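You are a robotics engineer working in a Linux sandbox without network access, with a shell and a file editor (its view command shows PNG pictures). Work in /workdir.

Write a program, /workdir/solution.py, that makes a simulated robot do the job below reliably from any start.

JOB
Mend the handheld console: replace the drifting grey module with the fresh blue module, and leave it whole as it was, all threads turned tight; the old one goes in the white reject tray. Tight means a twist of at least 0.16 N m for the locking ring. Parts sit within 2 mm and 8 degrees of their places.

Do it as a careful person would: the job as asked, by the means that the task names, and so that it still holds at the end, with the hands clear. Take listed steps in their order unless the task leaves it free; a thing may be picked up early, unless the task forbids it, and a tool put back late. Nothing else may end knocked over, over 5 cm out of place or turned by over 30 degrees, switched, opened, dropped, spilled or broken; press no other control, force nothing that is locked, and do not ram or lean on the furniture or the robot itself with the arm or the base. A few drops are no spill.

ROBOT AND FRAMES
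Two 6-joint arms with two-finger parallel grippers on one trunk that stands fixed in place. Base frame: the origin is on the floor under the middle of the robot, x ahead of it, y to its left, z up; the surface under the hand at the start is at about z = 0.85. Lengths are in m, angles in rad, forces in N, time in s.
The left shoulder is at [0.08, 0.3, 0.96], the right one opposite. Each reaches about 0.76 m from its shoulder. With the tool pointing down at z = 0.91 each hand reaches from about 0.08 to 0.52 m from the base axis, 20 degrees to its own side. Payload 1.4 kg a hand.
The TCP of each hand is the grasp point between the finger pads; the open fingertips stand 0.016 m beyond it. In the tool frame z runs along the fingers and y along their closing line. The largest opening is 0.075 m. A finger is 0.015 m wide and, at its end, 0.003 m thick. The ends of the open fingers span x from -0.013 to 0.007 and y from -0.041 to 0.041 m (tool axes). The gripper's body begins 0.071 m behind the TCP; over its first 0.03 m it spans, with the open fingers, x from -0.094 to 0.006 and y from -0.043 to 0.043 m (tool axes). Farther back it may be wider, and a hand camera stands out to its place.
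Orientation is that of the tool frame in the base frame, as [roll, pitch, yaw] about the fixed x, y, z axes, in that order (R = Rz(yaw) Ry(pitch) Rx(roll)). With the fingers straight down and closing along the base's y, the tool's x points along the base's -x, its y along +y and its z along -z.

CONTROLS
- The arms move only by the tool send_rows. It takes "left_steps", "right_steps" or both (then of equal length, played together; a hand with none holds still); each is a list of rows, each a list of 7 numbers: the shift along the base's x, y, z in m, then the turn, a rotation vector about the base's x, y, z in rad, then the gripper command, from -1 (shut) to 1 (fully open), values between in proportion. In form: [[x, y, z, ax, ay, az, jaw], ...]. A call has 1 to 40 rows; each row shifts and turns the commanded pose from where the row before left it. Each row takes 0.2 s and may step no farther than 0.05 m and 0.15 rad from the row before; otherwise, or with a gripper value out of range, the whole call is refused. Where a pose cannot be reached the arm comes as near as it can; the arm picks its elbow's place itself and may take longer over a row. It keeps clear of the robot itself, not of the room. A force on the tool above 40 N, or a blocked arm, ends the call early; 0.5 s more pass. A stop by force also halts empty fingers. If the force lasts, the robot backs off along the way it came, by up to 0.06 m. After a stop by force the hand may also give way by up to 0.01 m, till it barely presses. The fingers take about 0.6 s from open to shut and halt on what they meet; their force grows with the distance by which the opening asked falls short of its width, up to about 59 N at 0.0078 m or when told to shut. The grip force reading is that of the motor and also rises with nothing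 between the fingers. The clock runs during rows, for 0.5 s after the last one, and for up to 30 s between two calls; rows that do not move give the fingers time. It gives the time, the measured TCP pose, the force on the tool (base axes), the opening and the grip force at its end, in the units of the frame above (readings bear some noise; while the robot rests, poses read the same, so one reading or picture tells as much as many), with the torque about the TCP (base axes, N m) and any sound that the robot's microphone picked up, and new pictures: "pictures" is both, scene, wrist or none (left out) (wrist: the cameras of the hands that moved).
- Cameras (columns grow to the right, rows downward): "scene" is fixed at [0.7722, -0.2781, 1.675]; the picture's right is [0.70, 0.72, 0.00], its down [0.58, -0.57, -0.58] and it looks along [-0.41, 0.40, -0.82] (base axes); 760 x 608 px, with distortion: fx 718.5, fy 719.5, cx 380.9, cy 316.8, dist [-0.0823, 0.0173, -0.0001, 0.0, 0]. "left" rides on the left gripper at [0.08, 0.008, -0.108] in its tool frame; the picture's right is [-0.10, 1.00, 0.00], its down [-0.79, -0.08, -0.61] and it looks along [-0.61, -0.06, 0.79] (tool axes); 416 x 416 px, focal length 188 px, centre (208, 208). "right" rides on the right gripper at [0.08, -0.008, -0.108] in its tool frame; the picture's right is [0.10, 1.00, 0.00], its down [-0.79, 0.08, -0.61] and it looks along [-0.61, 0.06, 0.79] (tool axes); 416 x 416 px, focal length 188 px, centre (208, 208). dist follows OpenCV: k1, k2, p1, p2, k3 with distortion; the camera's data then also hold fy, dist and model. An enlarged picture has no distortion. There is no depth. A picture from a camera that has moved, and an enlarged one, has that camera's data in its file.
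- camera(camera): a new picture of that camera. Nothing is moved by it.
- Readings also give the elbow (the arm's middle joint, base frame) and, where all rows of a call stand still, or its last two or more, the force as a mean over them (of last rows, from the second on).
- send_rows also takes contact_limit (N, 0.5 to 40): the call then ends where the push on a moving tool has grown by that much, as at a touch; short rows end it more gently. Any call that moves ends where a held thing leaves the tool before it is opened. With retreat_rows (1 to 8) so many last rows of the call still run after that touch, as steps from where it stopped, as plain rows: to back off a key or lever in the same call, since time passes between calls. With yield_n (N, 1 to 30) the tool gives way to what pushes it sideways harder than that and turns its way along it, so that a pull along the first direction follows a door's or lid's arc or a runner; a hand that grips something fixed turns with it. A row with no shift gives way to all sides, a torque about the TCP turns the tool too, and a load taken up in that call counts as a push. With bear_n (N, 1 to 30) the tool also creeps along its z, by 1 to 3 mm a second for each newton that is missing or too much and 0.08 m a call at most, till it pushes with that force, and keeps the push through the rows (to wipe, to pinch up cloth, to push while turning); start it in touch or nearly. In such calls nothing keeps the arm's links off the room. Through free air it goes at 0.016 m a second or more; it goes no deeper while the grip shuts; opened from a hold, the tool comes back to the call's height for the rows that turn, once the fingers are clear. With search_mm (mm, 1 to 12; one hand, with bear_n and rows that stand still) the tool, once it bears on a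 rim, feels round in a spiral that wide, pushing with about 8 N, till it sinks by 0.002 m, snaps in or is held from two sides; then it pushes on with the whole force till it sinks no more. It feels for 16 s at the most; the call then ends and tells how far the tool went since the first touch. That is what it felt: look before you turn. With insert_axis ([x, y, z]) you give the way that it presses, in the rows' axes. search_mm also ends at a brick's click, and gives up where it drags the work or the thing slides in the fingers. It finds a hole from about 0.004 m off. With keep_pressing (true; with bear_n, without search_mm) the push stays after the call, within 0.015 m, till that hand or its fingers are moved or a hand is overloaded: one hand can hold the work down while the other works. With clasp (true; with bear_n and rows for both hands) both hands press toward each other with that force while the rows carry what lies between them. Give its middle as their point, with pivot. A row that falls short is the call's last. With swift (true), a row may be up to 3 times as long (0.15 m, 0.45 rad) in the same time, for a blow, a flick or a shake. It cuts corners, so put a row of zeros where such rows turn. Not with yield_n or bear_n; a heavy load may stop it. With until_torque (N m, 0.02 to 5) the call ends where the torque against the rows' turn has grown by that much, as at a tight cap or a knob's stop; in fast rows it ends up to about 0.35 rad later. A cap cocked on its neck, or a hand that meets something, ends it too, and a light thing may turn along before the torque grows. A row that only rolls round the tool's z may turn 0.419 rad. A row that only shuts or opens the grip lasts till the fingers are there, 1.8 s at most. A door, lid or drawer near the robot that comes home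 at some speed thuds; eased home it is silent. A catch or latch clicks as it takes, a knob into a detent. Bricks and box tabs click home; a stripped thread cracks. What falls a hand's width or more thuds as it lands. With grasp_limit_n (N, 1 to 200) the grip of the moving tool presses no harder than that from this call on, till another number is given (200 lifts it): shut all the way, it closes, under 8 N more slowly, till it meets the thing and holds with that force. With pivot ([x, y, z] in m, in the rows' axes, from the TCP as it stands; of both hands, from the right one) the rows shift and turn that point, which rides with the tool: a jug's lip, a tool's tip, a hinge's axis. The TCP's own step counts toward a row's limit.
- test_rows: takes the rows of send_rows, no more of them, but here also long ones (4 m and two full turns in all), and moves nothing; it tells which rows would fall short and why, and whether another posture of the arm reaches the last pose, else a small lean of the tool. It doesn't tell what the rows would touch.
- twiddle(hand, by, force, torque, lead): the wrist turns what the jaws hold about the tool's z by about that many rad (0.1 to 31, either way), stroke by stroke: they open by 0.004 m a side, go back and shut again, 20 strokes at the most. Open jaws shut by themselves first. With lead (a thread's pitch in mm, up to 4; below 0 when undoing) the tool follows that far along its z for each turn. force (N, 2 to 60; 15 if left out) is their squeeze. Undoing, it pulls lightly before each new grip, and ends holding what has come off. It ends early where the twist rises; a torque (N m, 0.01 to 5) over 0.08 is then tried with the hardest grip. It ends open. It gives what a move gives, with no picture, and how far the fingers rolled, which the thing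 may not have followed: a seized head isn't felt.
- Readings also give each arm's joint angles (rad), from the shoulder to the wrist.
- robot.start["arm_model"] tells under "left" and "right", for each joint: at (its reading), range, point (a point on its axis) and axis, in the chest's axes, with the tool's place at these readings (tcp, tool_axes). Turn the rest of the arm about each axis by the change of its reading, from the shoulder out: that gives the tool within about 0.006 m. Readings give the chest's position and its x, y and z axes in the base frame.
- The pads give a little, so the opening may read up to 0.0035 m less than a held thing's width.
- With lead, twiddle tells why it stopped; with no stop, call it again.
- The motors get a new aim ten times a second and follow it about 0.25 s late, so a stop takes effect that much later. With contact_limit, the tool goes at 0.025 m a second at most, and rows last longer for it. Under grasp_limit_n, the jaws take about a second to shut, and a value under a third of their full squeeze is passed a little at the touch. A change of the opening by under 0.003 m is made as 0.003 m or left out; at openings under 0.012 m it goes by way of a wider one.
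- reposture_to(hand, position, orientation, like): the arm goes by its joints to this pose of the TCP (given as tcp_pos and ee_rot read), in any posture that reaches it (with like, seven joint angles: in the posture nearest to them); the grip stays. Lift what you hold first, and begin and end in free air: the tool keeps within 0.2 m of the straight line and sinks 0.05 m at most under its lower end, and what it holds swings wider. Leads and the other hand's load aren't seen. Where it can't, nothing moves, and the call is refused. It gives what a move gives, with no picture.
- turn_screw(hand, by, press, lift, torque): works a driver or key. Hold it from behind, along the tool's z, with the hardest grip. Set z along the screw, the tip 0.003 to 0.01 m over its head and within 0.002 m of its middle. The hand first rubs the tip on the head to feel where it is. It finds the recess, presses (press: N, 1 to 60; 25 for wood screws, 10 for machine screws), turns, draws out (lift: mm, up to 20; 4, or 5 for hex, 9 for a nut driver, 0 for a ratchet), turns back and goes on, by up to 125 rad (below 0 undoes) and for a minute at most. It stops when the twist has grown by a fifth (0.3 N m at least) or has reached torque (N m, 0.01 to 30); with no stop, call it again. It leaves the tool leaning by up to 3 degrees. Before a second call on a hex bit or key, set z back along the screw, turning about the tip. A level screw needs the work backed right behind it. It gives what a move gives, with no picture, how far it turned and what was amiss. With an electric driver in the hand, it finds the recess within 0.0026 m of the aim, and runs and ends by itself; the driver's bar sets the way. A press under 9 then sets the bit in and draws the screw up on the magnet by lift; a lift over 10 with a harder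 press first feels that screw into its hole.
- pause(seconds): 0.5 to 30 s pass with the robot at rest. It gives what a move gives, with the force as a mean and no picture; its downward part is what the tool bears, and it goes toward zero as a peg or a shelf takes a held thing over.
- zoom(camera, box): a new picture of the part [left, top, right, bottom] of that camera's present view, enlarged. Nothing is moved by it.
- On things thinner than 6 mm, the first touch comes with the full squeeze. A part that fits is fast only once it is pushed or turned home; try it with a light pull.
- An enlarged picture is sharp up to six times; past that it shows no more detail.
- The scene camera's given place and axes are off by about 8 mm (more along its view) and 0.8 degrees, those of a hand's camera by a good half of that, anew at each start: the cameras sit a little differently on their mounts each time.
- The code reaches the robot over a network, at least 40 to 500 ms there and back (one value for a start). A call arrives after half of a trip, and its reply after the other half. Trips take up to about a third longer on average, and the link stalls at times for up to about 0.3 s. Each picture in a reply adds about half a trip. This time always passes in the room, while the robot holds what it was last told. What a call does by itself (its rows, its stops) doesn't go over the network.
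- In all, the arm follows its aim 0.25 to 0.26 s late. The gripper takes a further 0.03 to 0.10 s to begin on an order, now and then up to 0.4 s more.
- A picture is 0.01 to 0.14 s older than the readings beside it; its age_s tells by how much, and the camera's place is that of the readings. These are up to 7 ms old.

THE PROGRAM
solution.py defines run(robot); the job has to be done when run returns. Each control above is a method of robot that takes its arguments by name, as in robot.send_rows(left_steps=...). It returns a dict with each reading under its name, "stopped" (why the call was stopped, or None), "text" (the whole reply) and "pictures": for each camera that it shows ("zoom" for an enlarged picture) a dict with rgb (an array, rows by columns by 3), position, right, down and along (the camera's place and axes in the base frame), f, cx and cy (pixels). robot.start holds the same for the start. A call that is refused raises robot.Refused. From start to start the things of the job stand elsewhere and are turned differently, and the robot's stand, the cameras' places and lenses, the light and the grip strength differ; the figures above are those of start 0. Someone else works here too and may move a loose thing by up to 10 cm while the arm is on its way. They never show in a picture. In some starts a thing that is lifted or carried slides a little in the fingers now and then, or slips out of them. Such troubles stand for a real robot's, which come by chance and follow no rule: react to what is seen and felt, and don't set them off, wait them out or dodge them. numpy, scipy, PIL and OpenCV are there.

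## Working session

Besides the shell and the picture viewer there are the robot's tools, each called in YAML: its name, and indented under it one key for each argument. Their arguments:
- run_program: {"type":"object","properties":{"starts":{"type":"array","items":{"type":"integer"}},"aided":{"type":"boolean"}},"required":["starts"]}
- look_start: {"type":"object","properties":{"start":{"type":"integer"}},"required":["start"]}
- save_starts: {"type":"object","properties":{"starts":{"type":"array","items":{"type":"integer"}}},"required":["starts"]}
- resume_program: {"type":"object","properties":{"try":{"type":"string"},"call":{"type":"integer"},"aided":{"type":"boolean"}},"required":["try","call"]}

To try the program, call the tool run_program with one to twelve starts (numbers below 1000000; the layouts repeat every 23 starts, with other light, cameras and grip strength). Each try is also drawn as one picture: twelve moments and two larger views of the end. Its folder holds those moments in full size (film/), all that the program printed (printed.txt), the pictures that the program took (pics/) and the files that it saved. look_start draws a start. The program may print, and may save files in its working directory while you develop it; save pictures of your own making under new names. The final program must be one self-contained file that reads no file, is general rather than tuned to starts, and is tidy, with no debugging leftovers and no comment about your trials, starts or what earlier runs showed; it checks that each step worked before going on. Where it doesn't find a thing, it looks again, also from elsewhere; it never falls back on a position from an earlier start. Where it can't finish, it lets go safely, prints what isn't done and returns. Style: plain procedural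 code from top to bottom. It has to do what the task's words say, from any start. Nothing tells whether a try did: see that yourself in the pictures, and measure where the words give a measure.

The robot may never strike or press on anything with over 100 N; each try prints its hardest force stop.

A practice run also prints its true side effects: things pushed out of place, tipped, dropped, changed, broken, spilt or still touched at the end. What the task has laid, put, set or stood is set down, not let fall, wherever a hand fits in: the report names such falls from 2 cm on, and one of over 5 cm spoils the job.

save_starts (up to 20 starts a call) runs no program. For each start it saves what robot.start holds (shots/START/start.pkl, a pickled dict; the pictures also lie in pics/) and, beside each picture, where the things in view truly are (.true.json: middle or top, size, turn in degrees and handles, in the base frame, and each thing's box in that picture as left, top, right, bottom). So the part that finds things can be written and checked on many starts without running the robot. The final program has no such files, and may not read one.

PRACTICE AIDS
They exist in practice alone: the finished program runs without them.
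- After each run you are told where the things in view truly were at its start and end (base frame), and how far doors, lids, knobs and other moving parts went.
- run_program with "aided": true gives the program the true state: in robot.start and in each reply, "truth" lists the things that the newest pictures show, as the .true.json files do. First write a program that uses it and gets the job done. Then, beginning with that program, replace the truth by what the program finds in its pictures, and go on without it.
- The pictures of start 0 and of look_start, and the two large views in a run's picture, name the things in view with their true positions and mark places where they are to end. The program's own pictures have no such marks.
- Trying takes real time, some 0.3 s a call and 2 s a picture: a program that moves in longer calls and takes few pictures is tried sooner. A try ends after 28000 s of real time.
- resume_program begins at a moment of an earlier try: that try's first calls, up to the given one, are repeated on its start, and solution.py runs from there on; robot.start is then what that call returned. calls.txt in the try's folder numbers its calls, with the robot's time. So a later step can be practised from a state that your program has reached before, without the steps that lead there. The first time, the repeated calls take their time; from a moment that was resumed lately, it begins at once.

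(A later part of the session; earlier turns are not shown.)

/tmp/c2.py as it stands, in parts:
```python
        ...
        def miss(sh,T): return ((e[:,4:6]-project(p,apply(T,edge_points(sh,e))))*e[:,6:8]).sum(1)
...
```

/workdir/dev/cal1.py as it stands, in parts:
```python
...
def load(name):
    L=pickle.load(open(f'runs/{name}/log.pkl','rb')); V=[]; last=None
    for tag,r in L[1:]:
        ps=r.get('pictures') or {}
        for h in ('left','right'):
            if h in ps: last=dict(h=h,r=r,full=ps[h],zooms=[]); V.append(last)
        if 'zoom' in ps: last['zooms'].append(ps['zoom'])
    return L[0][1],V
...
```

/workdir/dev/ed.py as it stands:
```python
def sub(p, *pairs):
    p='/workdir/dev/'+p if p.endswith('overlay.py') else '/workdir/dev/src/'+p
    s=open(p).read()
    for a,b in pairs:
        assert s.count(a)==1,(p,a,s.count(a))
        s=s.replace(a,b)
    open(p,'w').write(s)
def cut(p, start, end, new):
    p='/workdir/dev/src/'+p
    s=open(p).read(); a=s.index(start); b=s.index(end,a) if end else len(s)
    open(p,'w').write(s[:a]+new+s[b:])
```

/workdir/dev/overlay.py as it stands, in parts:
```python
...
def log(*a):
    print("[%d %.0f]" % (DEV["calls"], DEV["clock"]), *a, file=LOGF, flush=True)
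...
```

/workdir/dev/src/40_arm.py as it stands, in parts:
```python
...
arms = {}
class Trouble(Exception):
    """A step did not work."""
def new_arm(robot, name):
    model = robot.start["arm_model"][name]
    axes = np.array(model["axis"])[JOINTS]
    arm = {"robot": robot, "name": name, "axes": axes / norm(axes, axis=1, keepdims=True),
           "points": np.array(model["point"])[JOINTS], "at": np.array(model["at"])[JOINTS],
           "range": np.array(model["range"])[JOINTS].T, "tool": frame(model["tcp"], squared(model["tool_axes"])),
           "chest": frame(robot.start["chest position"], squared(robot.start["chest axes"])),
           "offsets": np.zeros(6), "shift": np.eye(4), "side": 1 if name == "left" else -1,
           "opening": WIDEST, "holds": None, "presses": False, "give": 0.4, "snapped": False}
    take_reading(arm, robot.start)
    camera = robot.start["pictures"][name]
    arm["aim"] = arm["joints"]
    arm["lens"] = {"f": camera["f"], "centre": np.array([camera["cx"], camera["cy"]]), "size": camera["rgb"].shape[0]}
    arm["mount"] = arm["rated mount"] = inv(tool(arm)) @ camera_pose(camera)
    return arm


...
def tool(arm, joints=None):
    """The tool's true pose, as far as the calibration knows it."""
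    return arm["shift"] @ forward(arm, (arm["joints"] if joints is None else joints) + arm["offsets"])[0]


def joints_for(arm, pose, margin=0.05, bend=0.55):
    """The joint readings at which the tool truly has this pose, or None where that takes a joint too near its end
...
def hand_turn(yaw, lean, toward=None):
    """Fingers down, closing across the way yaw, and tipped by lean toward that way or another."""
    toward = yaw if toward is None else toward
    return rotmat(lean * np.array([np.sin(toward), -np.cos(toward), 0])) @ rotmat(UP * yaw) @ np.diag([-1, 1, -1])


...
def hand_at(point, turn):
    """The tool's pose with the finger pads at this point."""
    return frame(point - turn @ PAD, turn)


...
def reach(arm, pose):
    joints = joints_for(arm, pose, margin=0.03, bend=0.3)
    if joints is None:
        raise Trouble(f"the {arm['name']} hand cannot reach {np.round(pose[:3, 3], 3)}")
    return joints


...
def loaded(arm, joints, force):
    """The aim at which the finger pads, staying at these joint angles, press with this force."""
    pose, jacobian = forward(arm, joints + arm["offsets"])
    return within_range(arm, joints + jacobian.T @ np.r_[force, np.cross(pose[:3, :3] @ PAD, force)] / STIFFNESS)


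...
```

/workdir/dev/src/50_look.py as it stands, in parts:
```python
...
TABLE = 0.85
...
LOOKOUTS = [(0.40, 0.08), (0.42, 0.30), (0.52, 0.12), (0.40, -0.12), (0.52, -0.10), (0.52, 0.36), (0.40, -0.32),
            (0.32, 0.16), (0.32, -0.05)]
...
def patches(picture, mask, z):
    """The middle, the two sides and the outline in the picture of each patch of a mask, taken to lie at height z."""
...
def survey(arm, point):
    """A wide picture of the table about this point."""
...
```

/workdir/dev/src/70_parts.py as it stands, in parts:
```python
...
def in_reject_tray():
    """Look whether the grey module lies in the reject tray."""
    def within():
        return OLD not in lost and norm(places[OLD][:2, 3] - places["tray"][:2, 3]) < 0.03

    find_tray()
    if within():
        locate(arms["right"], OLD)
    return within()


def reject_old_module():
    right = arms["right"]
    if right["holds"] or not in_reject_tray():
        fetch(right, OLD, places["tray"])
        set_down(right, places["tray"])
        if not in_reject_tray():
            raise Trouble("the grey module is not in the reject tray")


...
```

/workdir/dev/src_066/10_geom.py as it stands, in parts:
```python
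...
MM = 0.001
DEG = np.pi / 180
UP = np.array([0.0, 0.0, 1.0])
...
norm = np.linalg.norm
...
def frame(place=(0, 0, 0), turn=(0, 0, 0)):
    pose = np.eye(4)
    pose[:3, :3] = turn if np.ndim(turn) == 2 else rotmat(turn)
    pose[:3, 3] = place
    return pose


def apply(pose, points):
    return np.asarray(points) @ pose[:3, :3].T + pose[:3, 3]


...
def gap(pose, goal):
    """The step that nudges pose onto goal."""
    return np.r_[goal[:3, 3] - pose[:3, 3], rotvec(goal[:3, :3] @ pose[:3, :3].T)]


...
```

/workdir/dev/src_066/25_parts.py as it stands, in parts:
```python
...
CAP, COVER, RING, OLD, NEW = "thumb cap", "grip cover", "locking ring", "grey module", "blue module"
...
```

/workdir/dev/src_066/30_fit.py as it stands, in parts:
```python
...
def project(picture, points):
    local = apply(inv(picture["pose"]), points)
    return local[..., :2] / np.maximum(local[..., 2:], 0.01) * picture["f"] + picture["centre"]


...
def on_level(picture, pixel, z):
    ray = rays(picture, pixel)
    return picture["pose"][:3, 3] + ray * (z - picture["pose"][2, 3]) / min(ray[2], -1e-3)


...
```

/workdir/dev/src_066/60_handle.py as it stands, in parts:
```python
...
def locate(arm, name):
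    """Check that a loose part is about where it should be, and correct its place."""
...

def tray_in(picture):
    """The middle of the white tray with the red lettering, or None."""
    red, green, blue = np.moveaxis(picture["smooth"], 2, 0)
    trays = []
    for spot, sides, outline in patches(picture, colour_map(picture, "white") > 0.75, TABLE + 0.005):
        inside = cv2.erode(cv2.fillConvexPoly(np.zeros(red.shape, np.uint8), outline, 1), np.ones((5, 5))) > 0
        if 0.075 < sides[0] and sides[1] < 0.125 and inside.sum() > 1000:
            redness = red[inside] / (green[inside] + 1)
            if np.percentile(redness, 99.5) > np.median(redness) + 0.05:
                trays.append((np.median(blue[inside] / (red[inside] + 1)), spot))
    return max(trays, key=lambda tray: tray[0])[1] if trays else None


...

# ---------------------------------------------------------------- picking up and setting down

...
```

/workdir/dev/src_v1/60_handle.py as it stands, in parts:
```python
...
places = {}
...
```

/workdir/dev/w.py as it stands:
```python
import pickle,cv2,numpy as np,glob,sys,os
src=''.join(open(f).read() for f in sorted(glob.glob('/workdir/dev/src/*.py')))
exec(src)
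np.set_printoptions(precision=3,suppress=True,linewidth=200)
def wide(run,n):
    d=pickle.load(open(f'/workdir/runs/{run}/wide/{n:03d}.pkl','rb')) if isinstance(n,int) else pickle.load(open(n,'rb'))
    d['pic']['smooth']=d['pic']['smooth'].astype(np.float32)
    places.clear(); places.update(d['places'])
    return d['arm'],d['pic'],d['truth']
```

View /tmp/p.png

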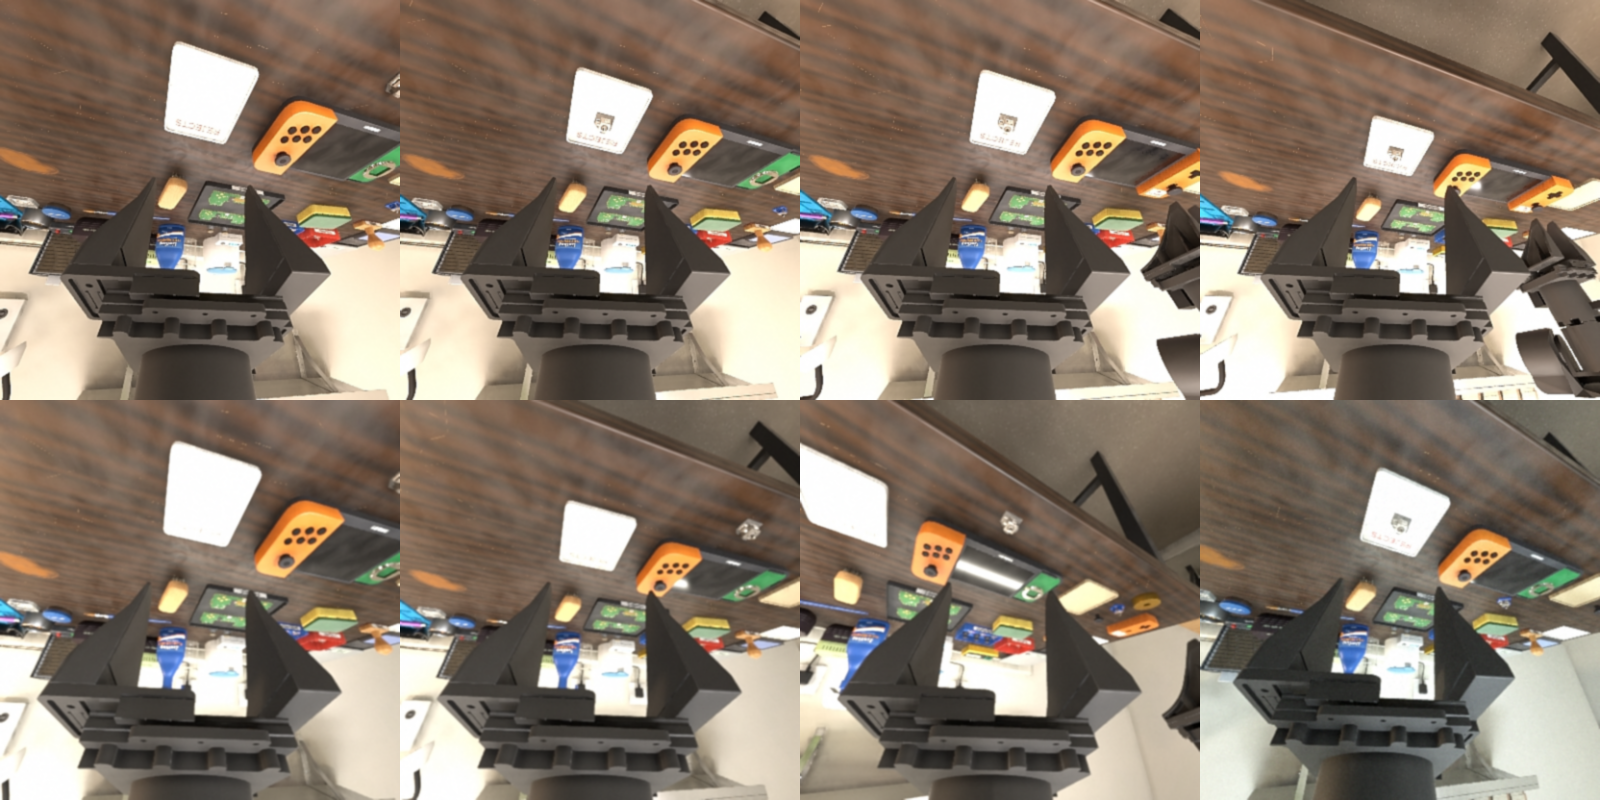

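```bash
cd /workdir && cp -r dev/src dev/src_067 && cat dev/ed.py && python3 - <<'E'
import sys; sys.path.insert(0,'dev')
from ed import *
cut('60_handle.py','def tray_in(picture):','# ---------------------------------------------------------------- picking up','''def trays_in(picture):
    """The whiteness and the middle of each bright patch that has the shape of a tray."""
    red, _, blue = np.moveaxis(picture["smooth"], 2, 0)
    for mask in (np.minimum(red, blue) > level for level in (125, 160, 195, 230)):
        for spot, sides, outline in patches(picture, mask, TABLE + 0.005):
            if 0.083 < sides[0] < 0.105 and 0.093 < sides[1] < 0.118:
                inside = cv2.fillConvexPoly(np.zeros(mask.shape, np.uint8), outline, 1) > 0
                area = cv2.contourArea(np.float32([on_level(picture, pixel, spot[2])[:2] for pixel in outline]))
                if inside.sum() > 1500 and mask[inside].mean() > 0.75 and area > 0.85 * sides.prod():
                    yield np.median(blue[inside] / (red[inside] + 1)), spot


def find_tray():
    """Find the reject tray: the first that is clearly white or where it was before, or else the whitest of all."""
    last = places.get("tray", places["console"] @ frame([0, -0.29, 0]))[:3, 3]
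    trays = [(0.8, None)]
    for point in [last, last - [0.06, 0, 0], last + [0.06, 0, 0], *(p for p in LOOKOUTS if p[1] < 0.1)]:
        trays += [(whiteness + 0.1 * (norm(spot - last) < 0.04), spot)
                  for whiteness, spot in trays_in(survey(arms["right"], point))]
        whiteness, spot = max(trays, key=lambda tray: tray[0])
        if whiteness > 0.92:
            break
    if spot is None:
        raise Trouble("the reject tray was not found")
    places["tray"] = frame([*spot[:2], TABLE + 0.004])


''')
sub('70_parts.py',('''    def within():
        return OLD not in lost and norm(places[OLD][:2, 3] - places["tray"][:2, 3]) < 0.03

    find_tray()
    if within():
        locate(arms["right"], OLD)
    return within()
''','''    def within():
        return not (OLD in lost or right["holds"]) and norm(places[OLD][:2, 3] - places["tray"][:2, 3]) < 0.03

    right = arms["right"]
    find_tray()
    if within():
        locate(right, OLD)
    return within()
'''),('''    if right["holds"] or not in_reject_tray():''','''    if not in_reject_tray():'''))
E
cat > /tmp/t4.py <<'E'
exec(open("/workdir/dev/w.py").read())
import collections,time
rows=[]; miss=[]
tt=0;n=0
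for run in sorted(glob.glob("/workdir/runs/0[456]*")):
    if int(run.split("/")[-1][:3]) < 47: continue
    ds=[(f,pickle.load(open(f,"rb"))) for f in sorted(glob.glob(run+"/wide/*.pkl"))]
    T={}
    for f,d in ds:
        for t in d["truth"] or []:
            if "centre" in t: T.setdefault(t["name"],np.array(t["centre"][:2]))
    for f,d in ds:
        if d["arm"] is None or d["arm"]["name"]!="right" or "console" not in d["places"] or "white reject tray" not in T: continue
        pic = d["pic"]; pic["smooth"] = pic["smooth"].astype(np.float32)
        t0=time.time(); got=list(trays_in(pic)); tt+=time.time()-t0; n+=1
        kinds=set()
        for w,spot in got:
            kind="other"
            for nme in ("white reject tray","spares tray"):
                if nme in T and norm(spot[:2]-T[nme])<0.035: kind=nme
            kinds.add(kind)
            rows.append((kind,f[14:-4],w,*(spot[:2]-T["white reject tray"])))
        c=np.r_[T["white reject tray"],TABLE]
        px=project(pic,c+np.array([[.05,.055,0],[.05,-.055,0],[-.05,.055,0],[-.05,-.055,0]]))
        if "white reject tray" not in kinds and (px>3).all() and (px[:,0]<413).all() and (px[:,1]<185).all() and cv2.contourArea(cv2.convexHull(np.float32(px)))>2500: miss.append(f[14:-4])
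print(n,tt/n,collections.Counter(r[0] for r in rows))
for k in ("white reject tray","spares tray","other"):
    a=np.array([r[2:] for r in rows if r[0]==k])
    if len(a): print(k,np.percentile(a,[0,1,5,50,95,99,100],axis=0).T)
print([r for r in rows if r[0]=="other"][:10])
print(len(miss),miss[:30])
E
python3 /tmp/t4.py
```

```text
def sub(p, *pairs):
    p='/workdir/dev/'+p if p.endswith('overlay.py') else '/workdir/dev/src/'+p
    s=open(p).read()
    for a,b in pairs:
        assert s.count(a)==1,(p,a,s.count(a))
        s=s.replace(a,b)
    open(p,'w').write(s)
def cut(p, start, end, new):
    p='/workdir/dev/src/'+p
    s=open(p).read(); a=s.index(start); b=s.index(end,a) if end else len(s)
    open(p,'w').write(s[:a]+new+s[b:])
523 0.022847907265103343 Counter({'white reject tray': 1526, 'spares tray': 32})
white reject tray [[ 0.804  0.84   0.867  0.981  1.02   1.074  1.323]
 [-0.018 -0.017 -0.015 -0.003  0.01   0.012  0.014]
 [-0.009 -0.008 -0.006  0.     0.01   0.012  0.012]]
spares tray [[ 0.64   0.64   0.657  0.734  0.835  0.837  0.838]
 [-0.011 -0.011 -0.008  0.006  0.018  0.018  0.018]
 [ 0.412  0.412  0.413  0.416  0.418  0.419  0.419]]
[]
0 []
```

```bash
cd /workdir && cat dev/lg.sh; for r in 067_start103 067_start126; do grep -n -i -E "block|Trouble|trouble" runs/$r/log.txt | cut -c1-260 | head -8; done; grep -n -i -E "reach" runs/067_start95/log.txt | cut -c1-250 | head
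```

```text
#!/bin/bash
# lg.sh RUN FROM TO [pattern] [width]
awk -v a=$2 -v b=$3 '{n=substr($1,2)+0; if (n>=a && n<=b) print}' /workdir/runs/$1/log.txt | grep -vE " (let_go|rest|wide_view|overview|fetch|recover) " | grep -E "${4:-.}" | sed -e 's/console grip //g; s/console thumb //g; s/handheld //g; s/worn joystick module \[[^;]*;\?//g; s/new joystick module \[[^;]*;\?//g; s/new thumb cap \[[^;]*;\?//g; s/drifting //g; s/fresh //g;s/  */ /g' | cut -c1-${5:-200}
48:[37 80]    >> stopped in row 8 (right hand): the arm was blocked (hand on something outside); the commanded pose is now the measured one stopped in row 8 (right hand): the arm was blocked (hand on something outside); the commanded pose is now the measured o
49:[37 80] !! TROUBLE in hold_console : stopped in row 8 (right hand): the arm was blocked (hand on something outside); the commanded pose is now the measured one | fresh blue module [367, 61, 861] y83.0 t0(old); console grip cover [470, 211, 874] y-90.0 t0(ol
139:[118 253]    >> stopped in row 8 (right hand): the arm was blocked (hand on something outside); the commanded pose is now the measured one stopped in row 8 (right hand): the arm was blocked (hand on something outside); the commanded pose is now the measure
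140:[118 253] !! TROUBLE in hold_console : stopped in row 8 (right hand): the arm was blocked (hand on something outside); the commanded pose is now the measured one | fresh blue module [367, 61, 861] y83.0 t0(old); console grip cover [471, 528, 860] y-90.0 t0
262:[202 418] !! TROUBLE in locate : the locking ring was not where it should be | fresh blue module [482, 212, 875] y-90.0 t0; console grip cover [471, 528, 860] y-90.0 t0; console thumb cap [491, 419, 859] y-90.0 t0; handheld console [471, 122, 873] y-90.0 t
361:[313 597]    >> None left hand out of reach, approached as far as the arm can: row 1 (row 1: the arm can't take that pose from this posture; short by 0.0 m and 0.052 rad)
362:[313 597] !! TROUBLE in let_go : a pose was out of the left hand's reach | fresh blue module [428, 161, 875] y-89.0 t0(old); console grip cover [421, 478, 860] y-90.0 t0(old); console thumb cap [439, 369, 859] y-90.0 t0(old); handheld console [41
```

```bash
cd /workdir && cat dev/overlay.py | head -150; cat dev/chk.sh
```

```text
# ======== development overlay ========
import pickle, os, time, sys
np.set_printoptions(precision=4, suppress=True, linewidth=200)
DEV = {"calls": 0, "n": 0, "truth": {}, "t0": time.time(), "clock": 0}
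LOGF = open("log.txt", "w"); CALLF = open("forces.txt", "w")
def log(*a):
    print("[%d %.0f]" % (DEV["calls"], DEV["clock"]), *a, file=LOGF, flush=True)
def pstr(T):
    return "(%.1f %.1f %.1f | %.1f %.1f %.1f)" % (*(T[:3, 3] * 1e3), *(Rotation.from_matrix(T[:3, :3]).as_euler("xyz", degrees=True)))
def gstr(g): return "(%.1f %.1f %.1f | %.1f %.1f %.1f)" % (*(g[:3] * 1e3), *(g[3:] / DEG))
def truth_str(*keys):
    return "; ".join("%s %s y%s t%s%s" % (n, [round(v*1e3) for v in t["centre"]], t["yaw"], t["tilt"], "" if c == DEV["calls"] else "(old)") for n, (c, t) in DEV["truth"].items() if any(k in n for k in keys))
class Spy:
    def __init__(self, robot): self.robot, self.start, self.Refused = robot, robot.start, robot.Refused
    def __getattr__(self, name):
        def call(**kw):
            DEV["calls"] += 1
            r = getattr(self.robot, name)(**kw)
            DEV["last"] = r; DEV["clock"] = r.get("clock", DEV["clock"])
            for t in r.get("truth", []) if r.get("pictures") else []:
                if "centre" in t and "tilt" in t: DEV["truth"][t["name"]] = (DEV["calls"], t)
            if name == "send_rows":
                print(DEV["calls"], "%.1f" % r["clock"], list(kw)[0][0], len(list(kw.values())[0]), *["%s F%s T%s w%.1f g%.0f" % (s[0], r[s + "_ft_force"], r[s + "_ft_torque"], 1e3 * r[s + "_gripper_width"], r[s + "_finger_force"]) for s in ("left", "right")], file=CALLF, flush=True)
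                extra = " | ".join(l for l in r["text"].split("\n") if not l.startswith(("clock", "left_", "right_", "chest", "left joints", "right joints", "stops so far")))
                if extra or r["stopped"]: log("   >>", r["stopped"], extra[:300])
            return r
        return call
def draw(pic, T, shape, others=()):
    im = np.ascontiguousarray(np.clip(pic["smooth"][:, :, ::-1], 0, 255).astype(np.uint8))
    e = find_edges(pic, T, shape, others, 2.0)
    if len(e):
        for a, row in zip(project(pic, apply(T, edge_points(shape, e))), e):
            ok = row[8] > 0.3 and abs((row[4:6] - a) @ row[6:8]) < 1.5
            cv2.circle(im, tuple(np.round(a * 16 - 8).astype(int).tolist()), 12, (0, 255, 0) if ok else (255, 0, 255), -1, cv2.LINE_AA, 4)
    return im
def shape_name(shape):
    for k, v in list(SHAPES.items()) + [(k, v) for k, v in globals().items() if isinstance(v, list) and k.isupper()]:
        if v is shape: return k.replace(" ", "")
    return "shape%d" % len(shape)
def note_fit(kind, pic, shape, T, q, others, guess):
    DEV["n"] += 1; os.makedirs("fits", exist_ok=True); nm = shape_name(shape)
    im = draw(pic, T, shape, others); cv2.putText(im, "%d c%d %s %.2f" % (DEV["n"], DEV["calls"], nm, q), (4, 16), 0, 0.55, (0, 255, 255), 1, cv2.LINE_AA)
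    cv2.imwrite("fits/%03d.jpg" % DEV["n"], im, [1, 88])
    pickle.dump(dict(pic={k: (pic[k].astype(np.float16) if k == "smooth" else pic[k]) for k in ("smooth", "pose", "f", "centre")}, shape=nm, T=T, q=q, others=others, guess=guess), open("fits/%03d.pkl" % DEV["n"], "wb")) if DEV.get("keep") else 0
    log("  %s#%d %s q=%.2f %s d%s" % (kind, DEV["n"], nm, q, pstr(T), gstr(gap(guess, T))))
_fit, _recognise = fit, recognise
def fit(pictures, shape, guess, spread, others=(), *a, **k):
    out = _fit(pictures, shape, guess, spread, others, *a, **k)
    if not DEV.get("inner"): note_fit("fit", pictures, shape, out[0], out[1], others, guess)
    return out
def recognise(picture, shape, guesses, spread, others=(), *a, **k):
    DEV["inner"] = True
    out = _recognise(picture, shape, guesses, spread, others, *a, **k)
    DEV["inner"] = False
    note_fit("rec", picture, shape, out[0], out[1], others, guesses[0])
    return out
def traced(name, show=lambda *a, **k: ""):
    inner = globals()[name]
    def outer(*a, **k):
        try:
            out = inner(*a, **k)
        except Trouble as t:
            if not getattr(t, "logged", False): log("!! TROUBLE in", name, ":", t, "|", truth_all()); t.logged = True; DEV["troubles"].append("%s@%d" % (t, DEV["calls"]))
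            raise
        except Exception as t:
            import traceback
            if not getattr(t, "logged", False): log("!! BUG", traceback.format_exc()); t.logged = True; DEV["troubles"].append("BUG %r@%d" % (t, DEV["calls"]))
            raise
        log(name, show(out, *a, **k))
        return out
    globals()[name] = outer
DEV["troubles"] = []
def truth_all(): return truth_str("cap", "cover", "ring", "module", "console")
def armstr(arm): return "%s pads %s w %.1f F %.1f" % (arm["name"][0], (pads(arm) * 1e3).round(1), arm["width"] * 1e3, arm["push"])
def heldstr(arm): return armstr(arm) + (" part " + pstr(carried(arm)) if arm["holds"] else "")
traced("move", lambda o, arm, *p, **k: armstr(arm) + " err " + gstr(gap(p[-1], tool(arm))))
traced("travel", lambda o, arm, p, *a, **k: armstr(arm) + " err " + gstr(gap(p, tool(arm))))
traced("calibrate", lambda o, arm, *a: "%s %s offs %s mount %s" % (arm["name"], pstr(o), arm["offsets"].round(3), gstr(gap(arm["rated mount"], arm["mount"]))))
traced("look_at_console", lambda o, arm: pstr(places["console"]) + " " + truth_str("console"))
traced("hold_console", lambda o, *a: armstr(arms["right"]))
traced("locate", lambda o, arm, name, *a: "%s %s %s | %s" % (name, True, pstr(places[name]) if name in places else "", truth_str(name.split()[-1])))
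traced("note_place", lambda o, name, p: "%s %s | %s" % (name, pstr(p), truth_str(name.split()[-1])))
traced("see_in_hand", lambda o, arm: "%s %s hold %s | %s" % (o, heldstr(arm), pstr(frame(apply(inv(arm["load"]), PAD), inv(arm["load"])[:3, :3] @ np.diag([-1, 1, -1]))), truth_str(arm["holds"].split()[-1])))
traced("take_hold", lambda o, arm, *a: armstr(arm))
traced("bare_spots", lambda o, *a: "%d %s" % (len(o), pstr(o[0])))
traced("set_down", lambda o, arm, p: pstr(p))
traced("pull", lambda o, arm, *a: "%s %s" % (o, armstr(arm)))
traced("new_grip", lambda o, arm, *a: armstr(arm))
traced("swing", lambda o, arm, f, a, *b: "%.0f twist %.2f F %.1f" % (a / DEG, arm["twist"], arm["push"]))
traced("slide_in", lambda o, arm: "h %.1f rel %s" % (height_over_seat(arm) * 1e3, pstr(inv(seat(arm["holds"])) @ carried(arm))))
traced("feel_for_stick", lambda o, arm: "h %.1f rel %s" % (height_over_seat(arm) * 1e3, pstr(inv(seat(arm["holds"])) @ carried(arm))))
traced("push_home", lambda o, arm: "%s h %.1f" % (o, height_over_seat(arm) * 1e3))
for _n in ("find_tray", "follow_console", "search", "move_over", "fetch", "unscrew", "find_console", "let_go", "recover", "rest"):
    traced(_n, lambda o, *a, **k: "%s %s" % ([x if isinstance(x, str) else x["name"] for x in a if isinstance(x, (str, dict))], o))
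traced("carry", lambda o, arm, p: heldstr(arm) + " err " + gstr(gap(p, carried(arm))))
traced("grips_in", lambda o, p: None if o is None else pstr(o))
traced("tray_in", lambda o, p: "%s %s" % (o, truth_str("reject")))
traced("hints", lambda o, p, n: "%s %s" % (n, np.round(o, 3).tolist()))
def keeping(name):
    inner = globals()[name]
    def outer(*a):
        pic = inner(*a); os.makedirs("wide", exist_ok=True)
        pickle.dump(dict(pic={k: (pic[k].astype(np.float16) if k == "smooth" else pic[k]) for k in ("smooth", "pose", "f", "centre")}, places=places, arm={k: v for k, v in a[0].items() if k != "robot"} if a else None,
                         truth=DEV["last"].get("truth")), open("wide/%03d.pkl" % DEV["calls"], "wb"))
        cv2.imwrite("wide/%03d.jpg" % DEV["calls"], np.clip(pic["smooth"][:, :, ::-1], 0, 255).astype(np.uint8), [1, 90])
        log(name)
        return pic
    globals()[name] = outer
keeping("wide_view"); keeping("overview")
STATE = ("places", "spots", "seated", "lost", "fallen")
def checkpoint(name):
    pickle.dump(dict(arms={n: {k: v for k, v in a.items() if k != "robot"} for n, a in arms.items()}, calls=DEV["calls"], world={k: globals()[k] for k in STATE}), open("cp_%s.pkl" % name, "wb"))
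def restore(robot, run, name):
    d = pickle.load(open("/workdir/runs/%s/cp_%s.pkl" % (run, name), "rb"))
    for a in d["arms"].values(): a["robot"] = robot
    arms.update(d["arms"])
    for k, v in d["world"].items(): globals()[k].clear(); globals()[k].update(v)
    DEV["calls"] = d["calls"]
def save_pic(name, pic):
    pickle.dump({k: pic[k] for k in ("smooth", "pose", "f", "centre")}, open(name + ".pkl", "wb"))
RESUME, STOP = None, 99
_persist, _run = persist, run
def persist(step, *a):
    if not any(s[1] is step for s in ALL_STEPS): return _persist(step, *a)
    n = next(i for i, s in enumerate(ALL_STEPS) if s[1:] == (step, *a) and i >= DEV.get("step", 0))
    if n >= STOP: raise SystemExit
    DEV["step"] = n; checkpoint("%d" % n); log("==== STEP", n, ALL_STEPS[n][0], "|", truth_all())
    def guarded(*b):
        try: return step(*b)
        except Trouble as t:
            if not getattr(t, "logged", False): log("!! TROUBLE in step:", t, "|", truth_all()); t.logged = True; DEV["troubles"].append("%s@%d" % (t, DEV["calls"]))
            raise
        except Exception as t:
            import traceback
            if not getattr(t, "logged", False): log("!! BUG", traceback.format_exc()); t.logged = True; DEV["troubles"].append("BUG %r@%d" % (t, DEV["calls"]))
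            raise
    return _persist(guarded, *a)
ALL_STEPS = list(STEPS)
def run(robot):
    spy = Spy(robot)
    try:
        if RESUME:
            restore(spy, *RESUME)
            for _, *step in ALL_STEPS[int(RESUME[1]):]: persist(*step)
            for arm in arms.values(): persist(withdraw, arm)
        else:
            _run(spy)
    except SystemExit: pass
    except Exception:
        import traceback; tb = traceback.format_exc(); log(tb); print(tb[-900:])
#!/bin/bash
# chk.sh RUNPREFIX : last known truth and the twist for each start
for r in /workdir/runs/$1_start*; do
  echo -n "$(basename $r): snaps $(grep -c snap $r/log.txt) | "
  grep "END" $r/log.txt | tr ';' '\n' | grep -E "blue|locking|grip cover|console thumb|grey" | sed -E 's/.*END//; s/ *(fresh|drifting|console|locking|grip|thumb|module) *//g; s/ y[-0-9.]+//; s/\(old\)/*/' | tr '\n' ' '
  awk '/STEP 8/,/STEP 9/' $r/log.txt | grep swing | awk '{a[NR]=$6} END {printf "| n %d tw %s %s %s\n", NR, a[NR-2], a[NR-1], a[NR]}'
done
```

```bash
cd /workdir && sed -i 's/^traced("tray_in".*$/traced("in_reject_tray", lambda o: "%s %s %s" % (o, pstr(places["tray"]), truth_str("reject", "grey")))/' dev/overlay.py && dev/lg.sh 067_start103 30 48 . 220; grep -E "^(3[4-9]|4[0-5]) " runs/067_start103/forces.txt | cut -c1-200; dev/lg.sh 067_start95 305 318 . 200
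```

```text
[30 65] rec#12 RIGHT_GRIP q=0.98 (479.3 41.0 863.8 | -0.3 -0.3 1.1) d(0.5 -0.3 -0.2 | -0.2 -0.3 -0.3)
[30 65] calibrate right (478.6 41.0 864.0 | 0.0 0.0 1.2) offs [ 0. -0.001 0.011 -0.01 -0.051 0.021] mount (6.7 3.1 -4.9 | -0.1 -0.2 -0.0)
[30 65] ==== STEP 1 take off the thumb cap | blue module [367, 61, 861] y83.0 t0; cover [470, 211, 874] y-90.0 t0; cap [482, 211, 887] y-90.0 t0; console [470, 120, 873] y-90.0 t0; locking ring [482, 211, 872] y-90.0 t0(
[31 69] travel l pads [453. 405.8 984. ] w 74.9 F 0.9 err (1.0 -0.1 -1.0 | -0.3 0.2 -0.0)
[32 69] wide_view
[32 69] bare_spots 134 (480.9 414.2 850.0 | 0.0 0.0 -0.2)
[33 74] travel r pads [458.8 89.9 919.5] w 0.0 F 0.5 err (-1.1 0.7 1.5 | -0.1 -0.2 0.1)
[34 74] fit#13 RIGHT_GRIP q=0.97 (472.6 24.7 865.1 | 0.1 -0.1 -0.1) d(0.9 1.5 1.1 | 0.1 -0.1 0.1)
[34 74] look_at_console (472.2 205.2 864.0 | 0.0 0.0 -0.2) cover [470, 211, 874] y-90.0 t0; cap [482, 211, 887] y-90.0 t0; console [470, 120, 873] y-90.0 t0
[35 76] move r pads [459.3 89.5 892.2] w 0.0 F 0.1 err (-0.6 0.3 -0.8 | -0.2 0.1 0.1)
[37 80] >> stopped in row 8 (right hand): the arm was blocked (hand on something outside); the commanded pose is now the measured one stopped in row 8 (right hand): the arm was blocked (hand on something outside); the co
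[37 80] !! TROUBLE in hold_console : stopped in row 8 (right hand): the arm was blocked (hand on something outside); the commanded pose is now the measured one | blue module [367, 61, 861] y83.0 t0(old); cover [470, 211,
[39 84] travel l pads [359.8 320. 959. ] w 74.9 F 0.1 err (-0.2 0.0 -1.0 | -0.4 0.1 0.1)
[42 92] travel r pads [ 357.9 -322.4 958.1] w 15.0 F 0.0 err (-2.1 -2.1 -1.9 | -1.5 0.1 -0.0)
[43 97] travel r pads [458.7 86.3 914. ] w 0.0 F -0.8 err (-1.2 -2.8 -3.9 | -0.8 0.2 -0.0)
[44 97] fit#14 RIGHT_GRIP q=0.98 (471.9 22.9 865.0 | 0.1 -0.0 0.1) d(0.2 -0.3 1.0 | 0.1 -0.0 0.3)
[44 97] look_at_console (472.2 205.2 864.0 | 0.0 0.0 -0.2) cover [470, 209, 874] y-90.0 t0; cap [482, 209, 887] y-90.0 t0; console [470, 118, 873] y-90.0 t0
[45 99] move r pads [459.1 87.7 894. ] w 0.0 F -0.6 err (-0.7 -1.4 1.0 | -0.4 -0.0 0.1)
[47 104] hold_console r pads [456.9 88.4 870.1] w 0.0 F 17.3
[48 106] travel l pads [473.2 205.3 933.4] w 74.9 F 1.0 err (1.0 0.1 -0.4 | -0.1 0.2 -0.0)
35 75.5 r 5 l F[2.3, 0.2, 1.1] T[0.0, 0.01, -0.03] w74.9 g0 r F[0.5, 0.2, 0.1] T[-0.02, 0.04, 0.02] w0.0 g43
36 77.5 r 7 l F[1.2, 0.6, 0.4] T[-0.02, -0.03, 0.0] w74.9 g0 r F[0.5, 0.9, 1.5] T[-0.05, -0.03, -0.04] w0.0 g43
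37 80.2 r 8 l F[-0.2, 0.9, -0.6] T[-0.04, 0.02, -0.01] w74.9 g0 r F[-0.9, -1.0, 0.3] T[0.1, 0.02, -0.02] w0.0 g43
38 81.2 l 2 l F[0.8, -0.4, 0.7] T[0.01, 0.01, 0.02] w74.9 g0 r F[-0.4, -1.3, -0.2] T[0.09, -0.01, -0.05] w0.0 g43
39 83.5 l 9 l F[0.7, -0.7, 0.1] T[-0.04, 0.04, 0.03] w74.9 g0 r F[-1.0, -0.9, -0.2] T[0.1, -0.01, -0.01] w0.0 g43
40 84.7 r 2 l F[0.1, -0.1, -0.3] T[0.03, 0.0, -0.02] w74.9 g0 r F[-0.2, 0.4, 0.7] T[0.12, 0.03, 0.02] w15.0 g0
41 86.5 r 6 l F[0.4, -0.5, -0.4] T[0.01, 0.02, 0.01] w74.9 g0 r F[-3.9, -3.2, -1.5] T[0.03, -0.07, 0.03] w15.0 g0
42 92.0 r 24 l F[0.4, 0.0, 0.4] T[0.04, 0.03, 0.0] w74.9 g0 r F[-2.5, -0.2, 0.0] T[0.0, -0.04, -0.01] w15.0 g0
43 97.4 r 24 l F[0.6, -0.4, 1.5] T[0.02, 0.0, -0.02] w74.9 g0 r F[-1.2, -1.4, -0.8] T[-0.04, -0.03, -0.01] w0.0 g43
45 99.3 r 5 l F[0.2, 0.3, -0.1] T[-0.02, 0.0, 0.01] w74.9 g0 r F[-3.1, -3.2, -0.6] T[0.01, -0.04, 0.03] w0.0 g44
[305 588] swing 35 twist -0.09 F -0.7
[306 589] move l pads [431.1 161.4 877.6] w 63.9 F -0.2 err (-2.8 0.7 -1.7 | 0.1 0.4 -0.0)
[307 590] move l pads [434. 160.9 879.9] w 63.9 F -0.4 err (0.0 0.2 0.6 | -0.0 -0.1 0.3)
[308 592] new_grip l pads [433.9 161.2 879.9] w 43.1 F 0.8
[309 593] swing 34 twist 0.21 F 0.3
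[310 594] swing 32 twist 0.30 F 1.1
[311 594] swing 31 twist 0.36 F 1.5
[312 596] swing 29 twist 0.60 F 1.6
[313 597] >> None left hand out of reach, approached as far as the arm can: row 1 (row 1: the arm can't take that pose from this posture; short by 0.0 m and 0.052 rad)
[316 604] travel l pads [359.3 318.6 962.1] w 75.0 F 0.4 err (-0.6 -1.4 2.1 | -0.1 0.1 -0.3)
[317 605] ==== STEP 9 put on the grip cover | blue module [428, 161, 875] y-89.0 t0(old); cover [421, 478, 860] y-90.0 t0(old); cap [439, 369, 859] y-90.0 t0(old); console [418, 71, 873] y-89.0 t0(old
[318 608] travel l pads [426.6 476.5 902.7] w 75.0 F -0.3 err (-0.6 -0.9 -0.8 | -0.1 0.5 -0.2)
```

```bash
cd /workdir && cat > /tmp/t5.py <<'E'
exec(open("/workdir/dev/w.py").read())
for run in sorted(glob.glob("/workdir/runs/06[67]_*")):
    try: d=pickle.load(open(run+"/cp_1.pkl","rb"))
    except Exception as e: continue
    right=d["arms"]["right"]; places.update(d["world"]["places"])
    turns = [hand_turn(-10 * DEG, lean * DEG, 65 * DEG) for lean in (25, 29, 33, 37, 41)]
    spot = np.array([-12, -116, 9]) * MM
    over = apply(places["console"], spot) + UP * 0.045
    k = next((i for i,turn in enumerate(turns) if joints_for(right, hand_at(over, turn), bend=0.85) is not None), 4)
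    pose = hand_at(apply(places["console"], spot), turns[k]); touch=reach(right,pose)
    out=[]
    for f in (17,23):
        aim=loaded(right,touch,-f*UP); g=gap(tool(right,touch),tool(right,aim)); out+= [norm(g[3:]),norm(g[:3])]
    F=[l.split()[-1] for l in open(run+"/log.txt") if " hold_console r" in l][:1]
    print(run[14:],places["console"][:2,3].round(2),k,np.array(out),F,sum("blocked" in l and "TROUBLE" in l for l in open(run+"/log.txt")))
E
python3 /tmp/t5.py
```

```text
066_start75 [0.48 0.11] 0 [0.274 0.09  0.371 0.12 ] ['21.6'] 0
066_start76 [0.49 0.11] 0 [0.273 0.088 0.37  0.118] ['20.4'] 0
066_start77 [0.42 0.21] 0 [0.311 0.101 0.422 0.135] ['21.1'] 0
066_start78 [0.42 0.06] 0 [0.251 0.075 0.34  0.101] ['21.9'] 0
066_start79 [0.47 0.16] 0 [0.294 0.096 0.398 0.128] ['22.4'] 0
066_start80 [0.47 0.2 ] 2 [0.358 0.12  0.486 0.16 ] ['18.4'] 2
066_start81 [0.49 0.06] 0 [0.256 0.082 0.346 0.109] ['22.4'] 0
066_start82 [0.49 0.16] 1 [0.316 0.105 0.428 0.14 ] ['22.5'] 0
066_start83 [0.43 0.11] 0 [0.274 0.084 0.371 0.112] ['21.9'] 0
066_start84 [0.42 0.06] 0 [0.251 0.076 0.34  0.102] ['21.7'] 0
066_start85 [0.44 0.11] 0 [0.275 0.085 0.372 0.114] ['21.6'] 0
066_start86 [0.49 0.12] 0 [0.275 0.09  0.373 0.12 ] ['22.7'] 0
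067_start100 [0.42 0.21] 0 [0.313 0.102 0.424 0.136] ['20.4'] 0
067_start103 [0.47 0.21] 2 [0.36  0.121 0.488 0.16 ] ['17.3'] 1
067_start105 [0.49 0.16] 1 [0.317 0.105 0.43  0.14 ] ['20.5'] 0
067_start126 [0.47 0.21] 2 [0.359 0.12  0.486 0.16 ] ['18.6'] 1
067_start87 [0.48 0.16] 0 [0.294 0.098 0.399 0.13 ] ['21.5'] 0
067_start88 [0.49 0.17] 1 [0.317 0.104 0.43  0.139] ['20.7'] 0
067_start92 [0.43 0.11] 0 [0.274 0.085 0.371 0.113] ['22.7'] 1
067_start93 [0.48 0.11] 0 [0.276 0.09  0.374 0.121] ['22.3'] 0
067_start94 [0.49 0.11] 0 [0.272 0.089 0.369 0.118] ['22.5'] 0
067_start95 [0.44 0.16] 0 [0.294 0.093 0.398 0.124] ['21.8'] 0
067_start96 [0.47 0.21] 1 [0.335 0.111 0.454 0.147] ['18.0'] 0
067_start97 [0.43 0.11] 0 [0.275 0.085 0.373 0.114] ['22.5'] 0
```

```bash
cd /workdir && grep -l -i crack runs/*/log.txt runs/*/calls.txt runs/*/printed.txt 2>/dev/null | head; for p in 061 066 067; do dev/chk.sh $p | sed 's/.*| n/n/' | tr '\n' ';'; echo; done; python3 - <<'E'
import sys; sys.path.insert(0,'dev')
from ed import *
sub('40_arm.py',('"give": 0.4,','"give": 0.37,'))
E
cat dev/full.py; cat dev/build.sh; dev/build.sh dev/full.py && python3 -c "import ast;ast.parse(open('solution.py').read())"
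```

```text
n 64 tw 0.27 0.30 0.40;n 62 tw 0.27 0.37 0.34;n 63 tw 0.28 0.33 0.34;n 60 tw 0.17 0.34 0.39;n 67 tw -0.07 0.25 0.46;n 67 tw -0.07 0.34 0.60;n 61 tw 0.26 0.35 0.39;n 61 tw 0.26 0.32 0.37;
n 67 tw -0.05 0.32 0.59;n 63 tw 0.33 0.33 0.56;n 63 tw 0.30 0.37 0.40;n 64 tw 0.31 0.34 0.49;n 66 tw 0.35 0.39 0.75;n 67 tw -0.06 0.38 0.85;n 65 tw -0.07 0.29 0.69;n 65 tw 0.33 0.33 0.74;n 64 tw 0.33 0.38 0.52;n 60 tw 0.30 0.34 0.39;n 63 tw 0.37 0.33 0.63;n 64 tw 0.24 0.39 0.38;
n 72 tw 0.37 0.31 0.50;n 66 tw 0.33 0.35 0.39;n 62 tw 0.23 0.36 0.34;n 68 tw 0.26 0.35 0.38;n 72 tw 0.36 0.34 0.48;n 71 tw 0.21 0.29 0.49;n 72 tw 0.29 0.43 0.61;n 71 tw 0.31 0.34 0.49;n 0 tw   ;n 71 tw 0.30 0.36 0.60;n 72 tw 0.32 0.35 0.50;n 74 tw 0.32 0.31 0.60;

#!/bin/bash
# usage: build.sh [experiment.py]   (none: final program)
cd /workdir
if [ -z "$1" ]; then cat dev/src/*.py > solution.py; else cat dev/src/*.py dev/overlay.py "$@" > solution.py; fi
python3 -m py_compile solution.py && wc -l solution.py
1805 solution.py
```

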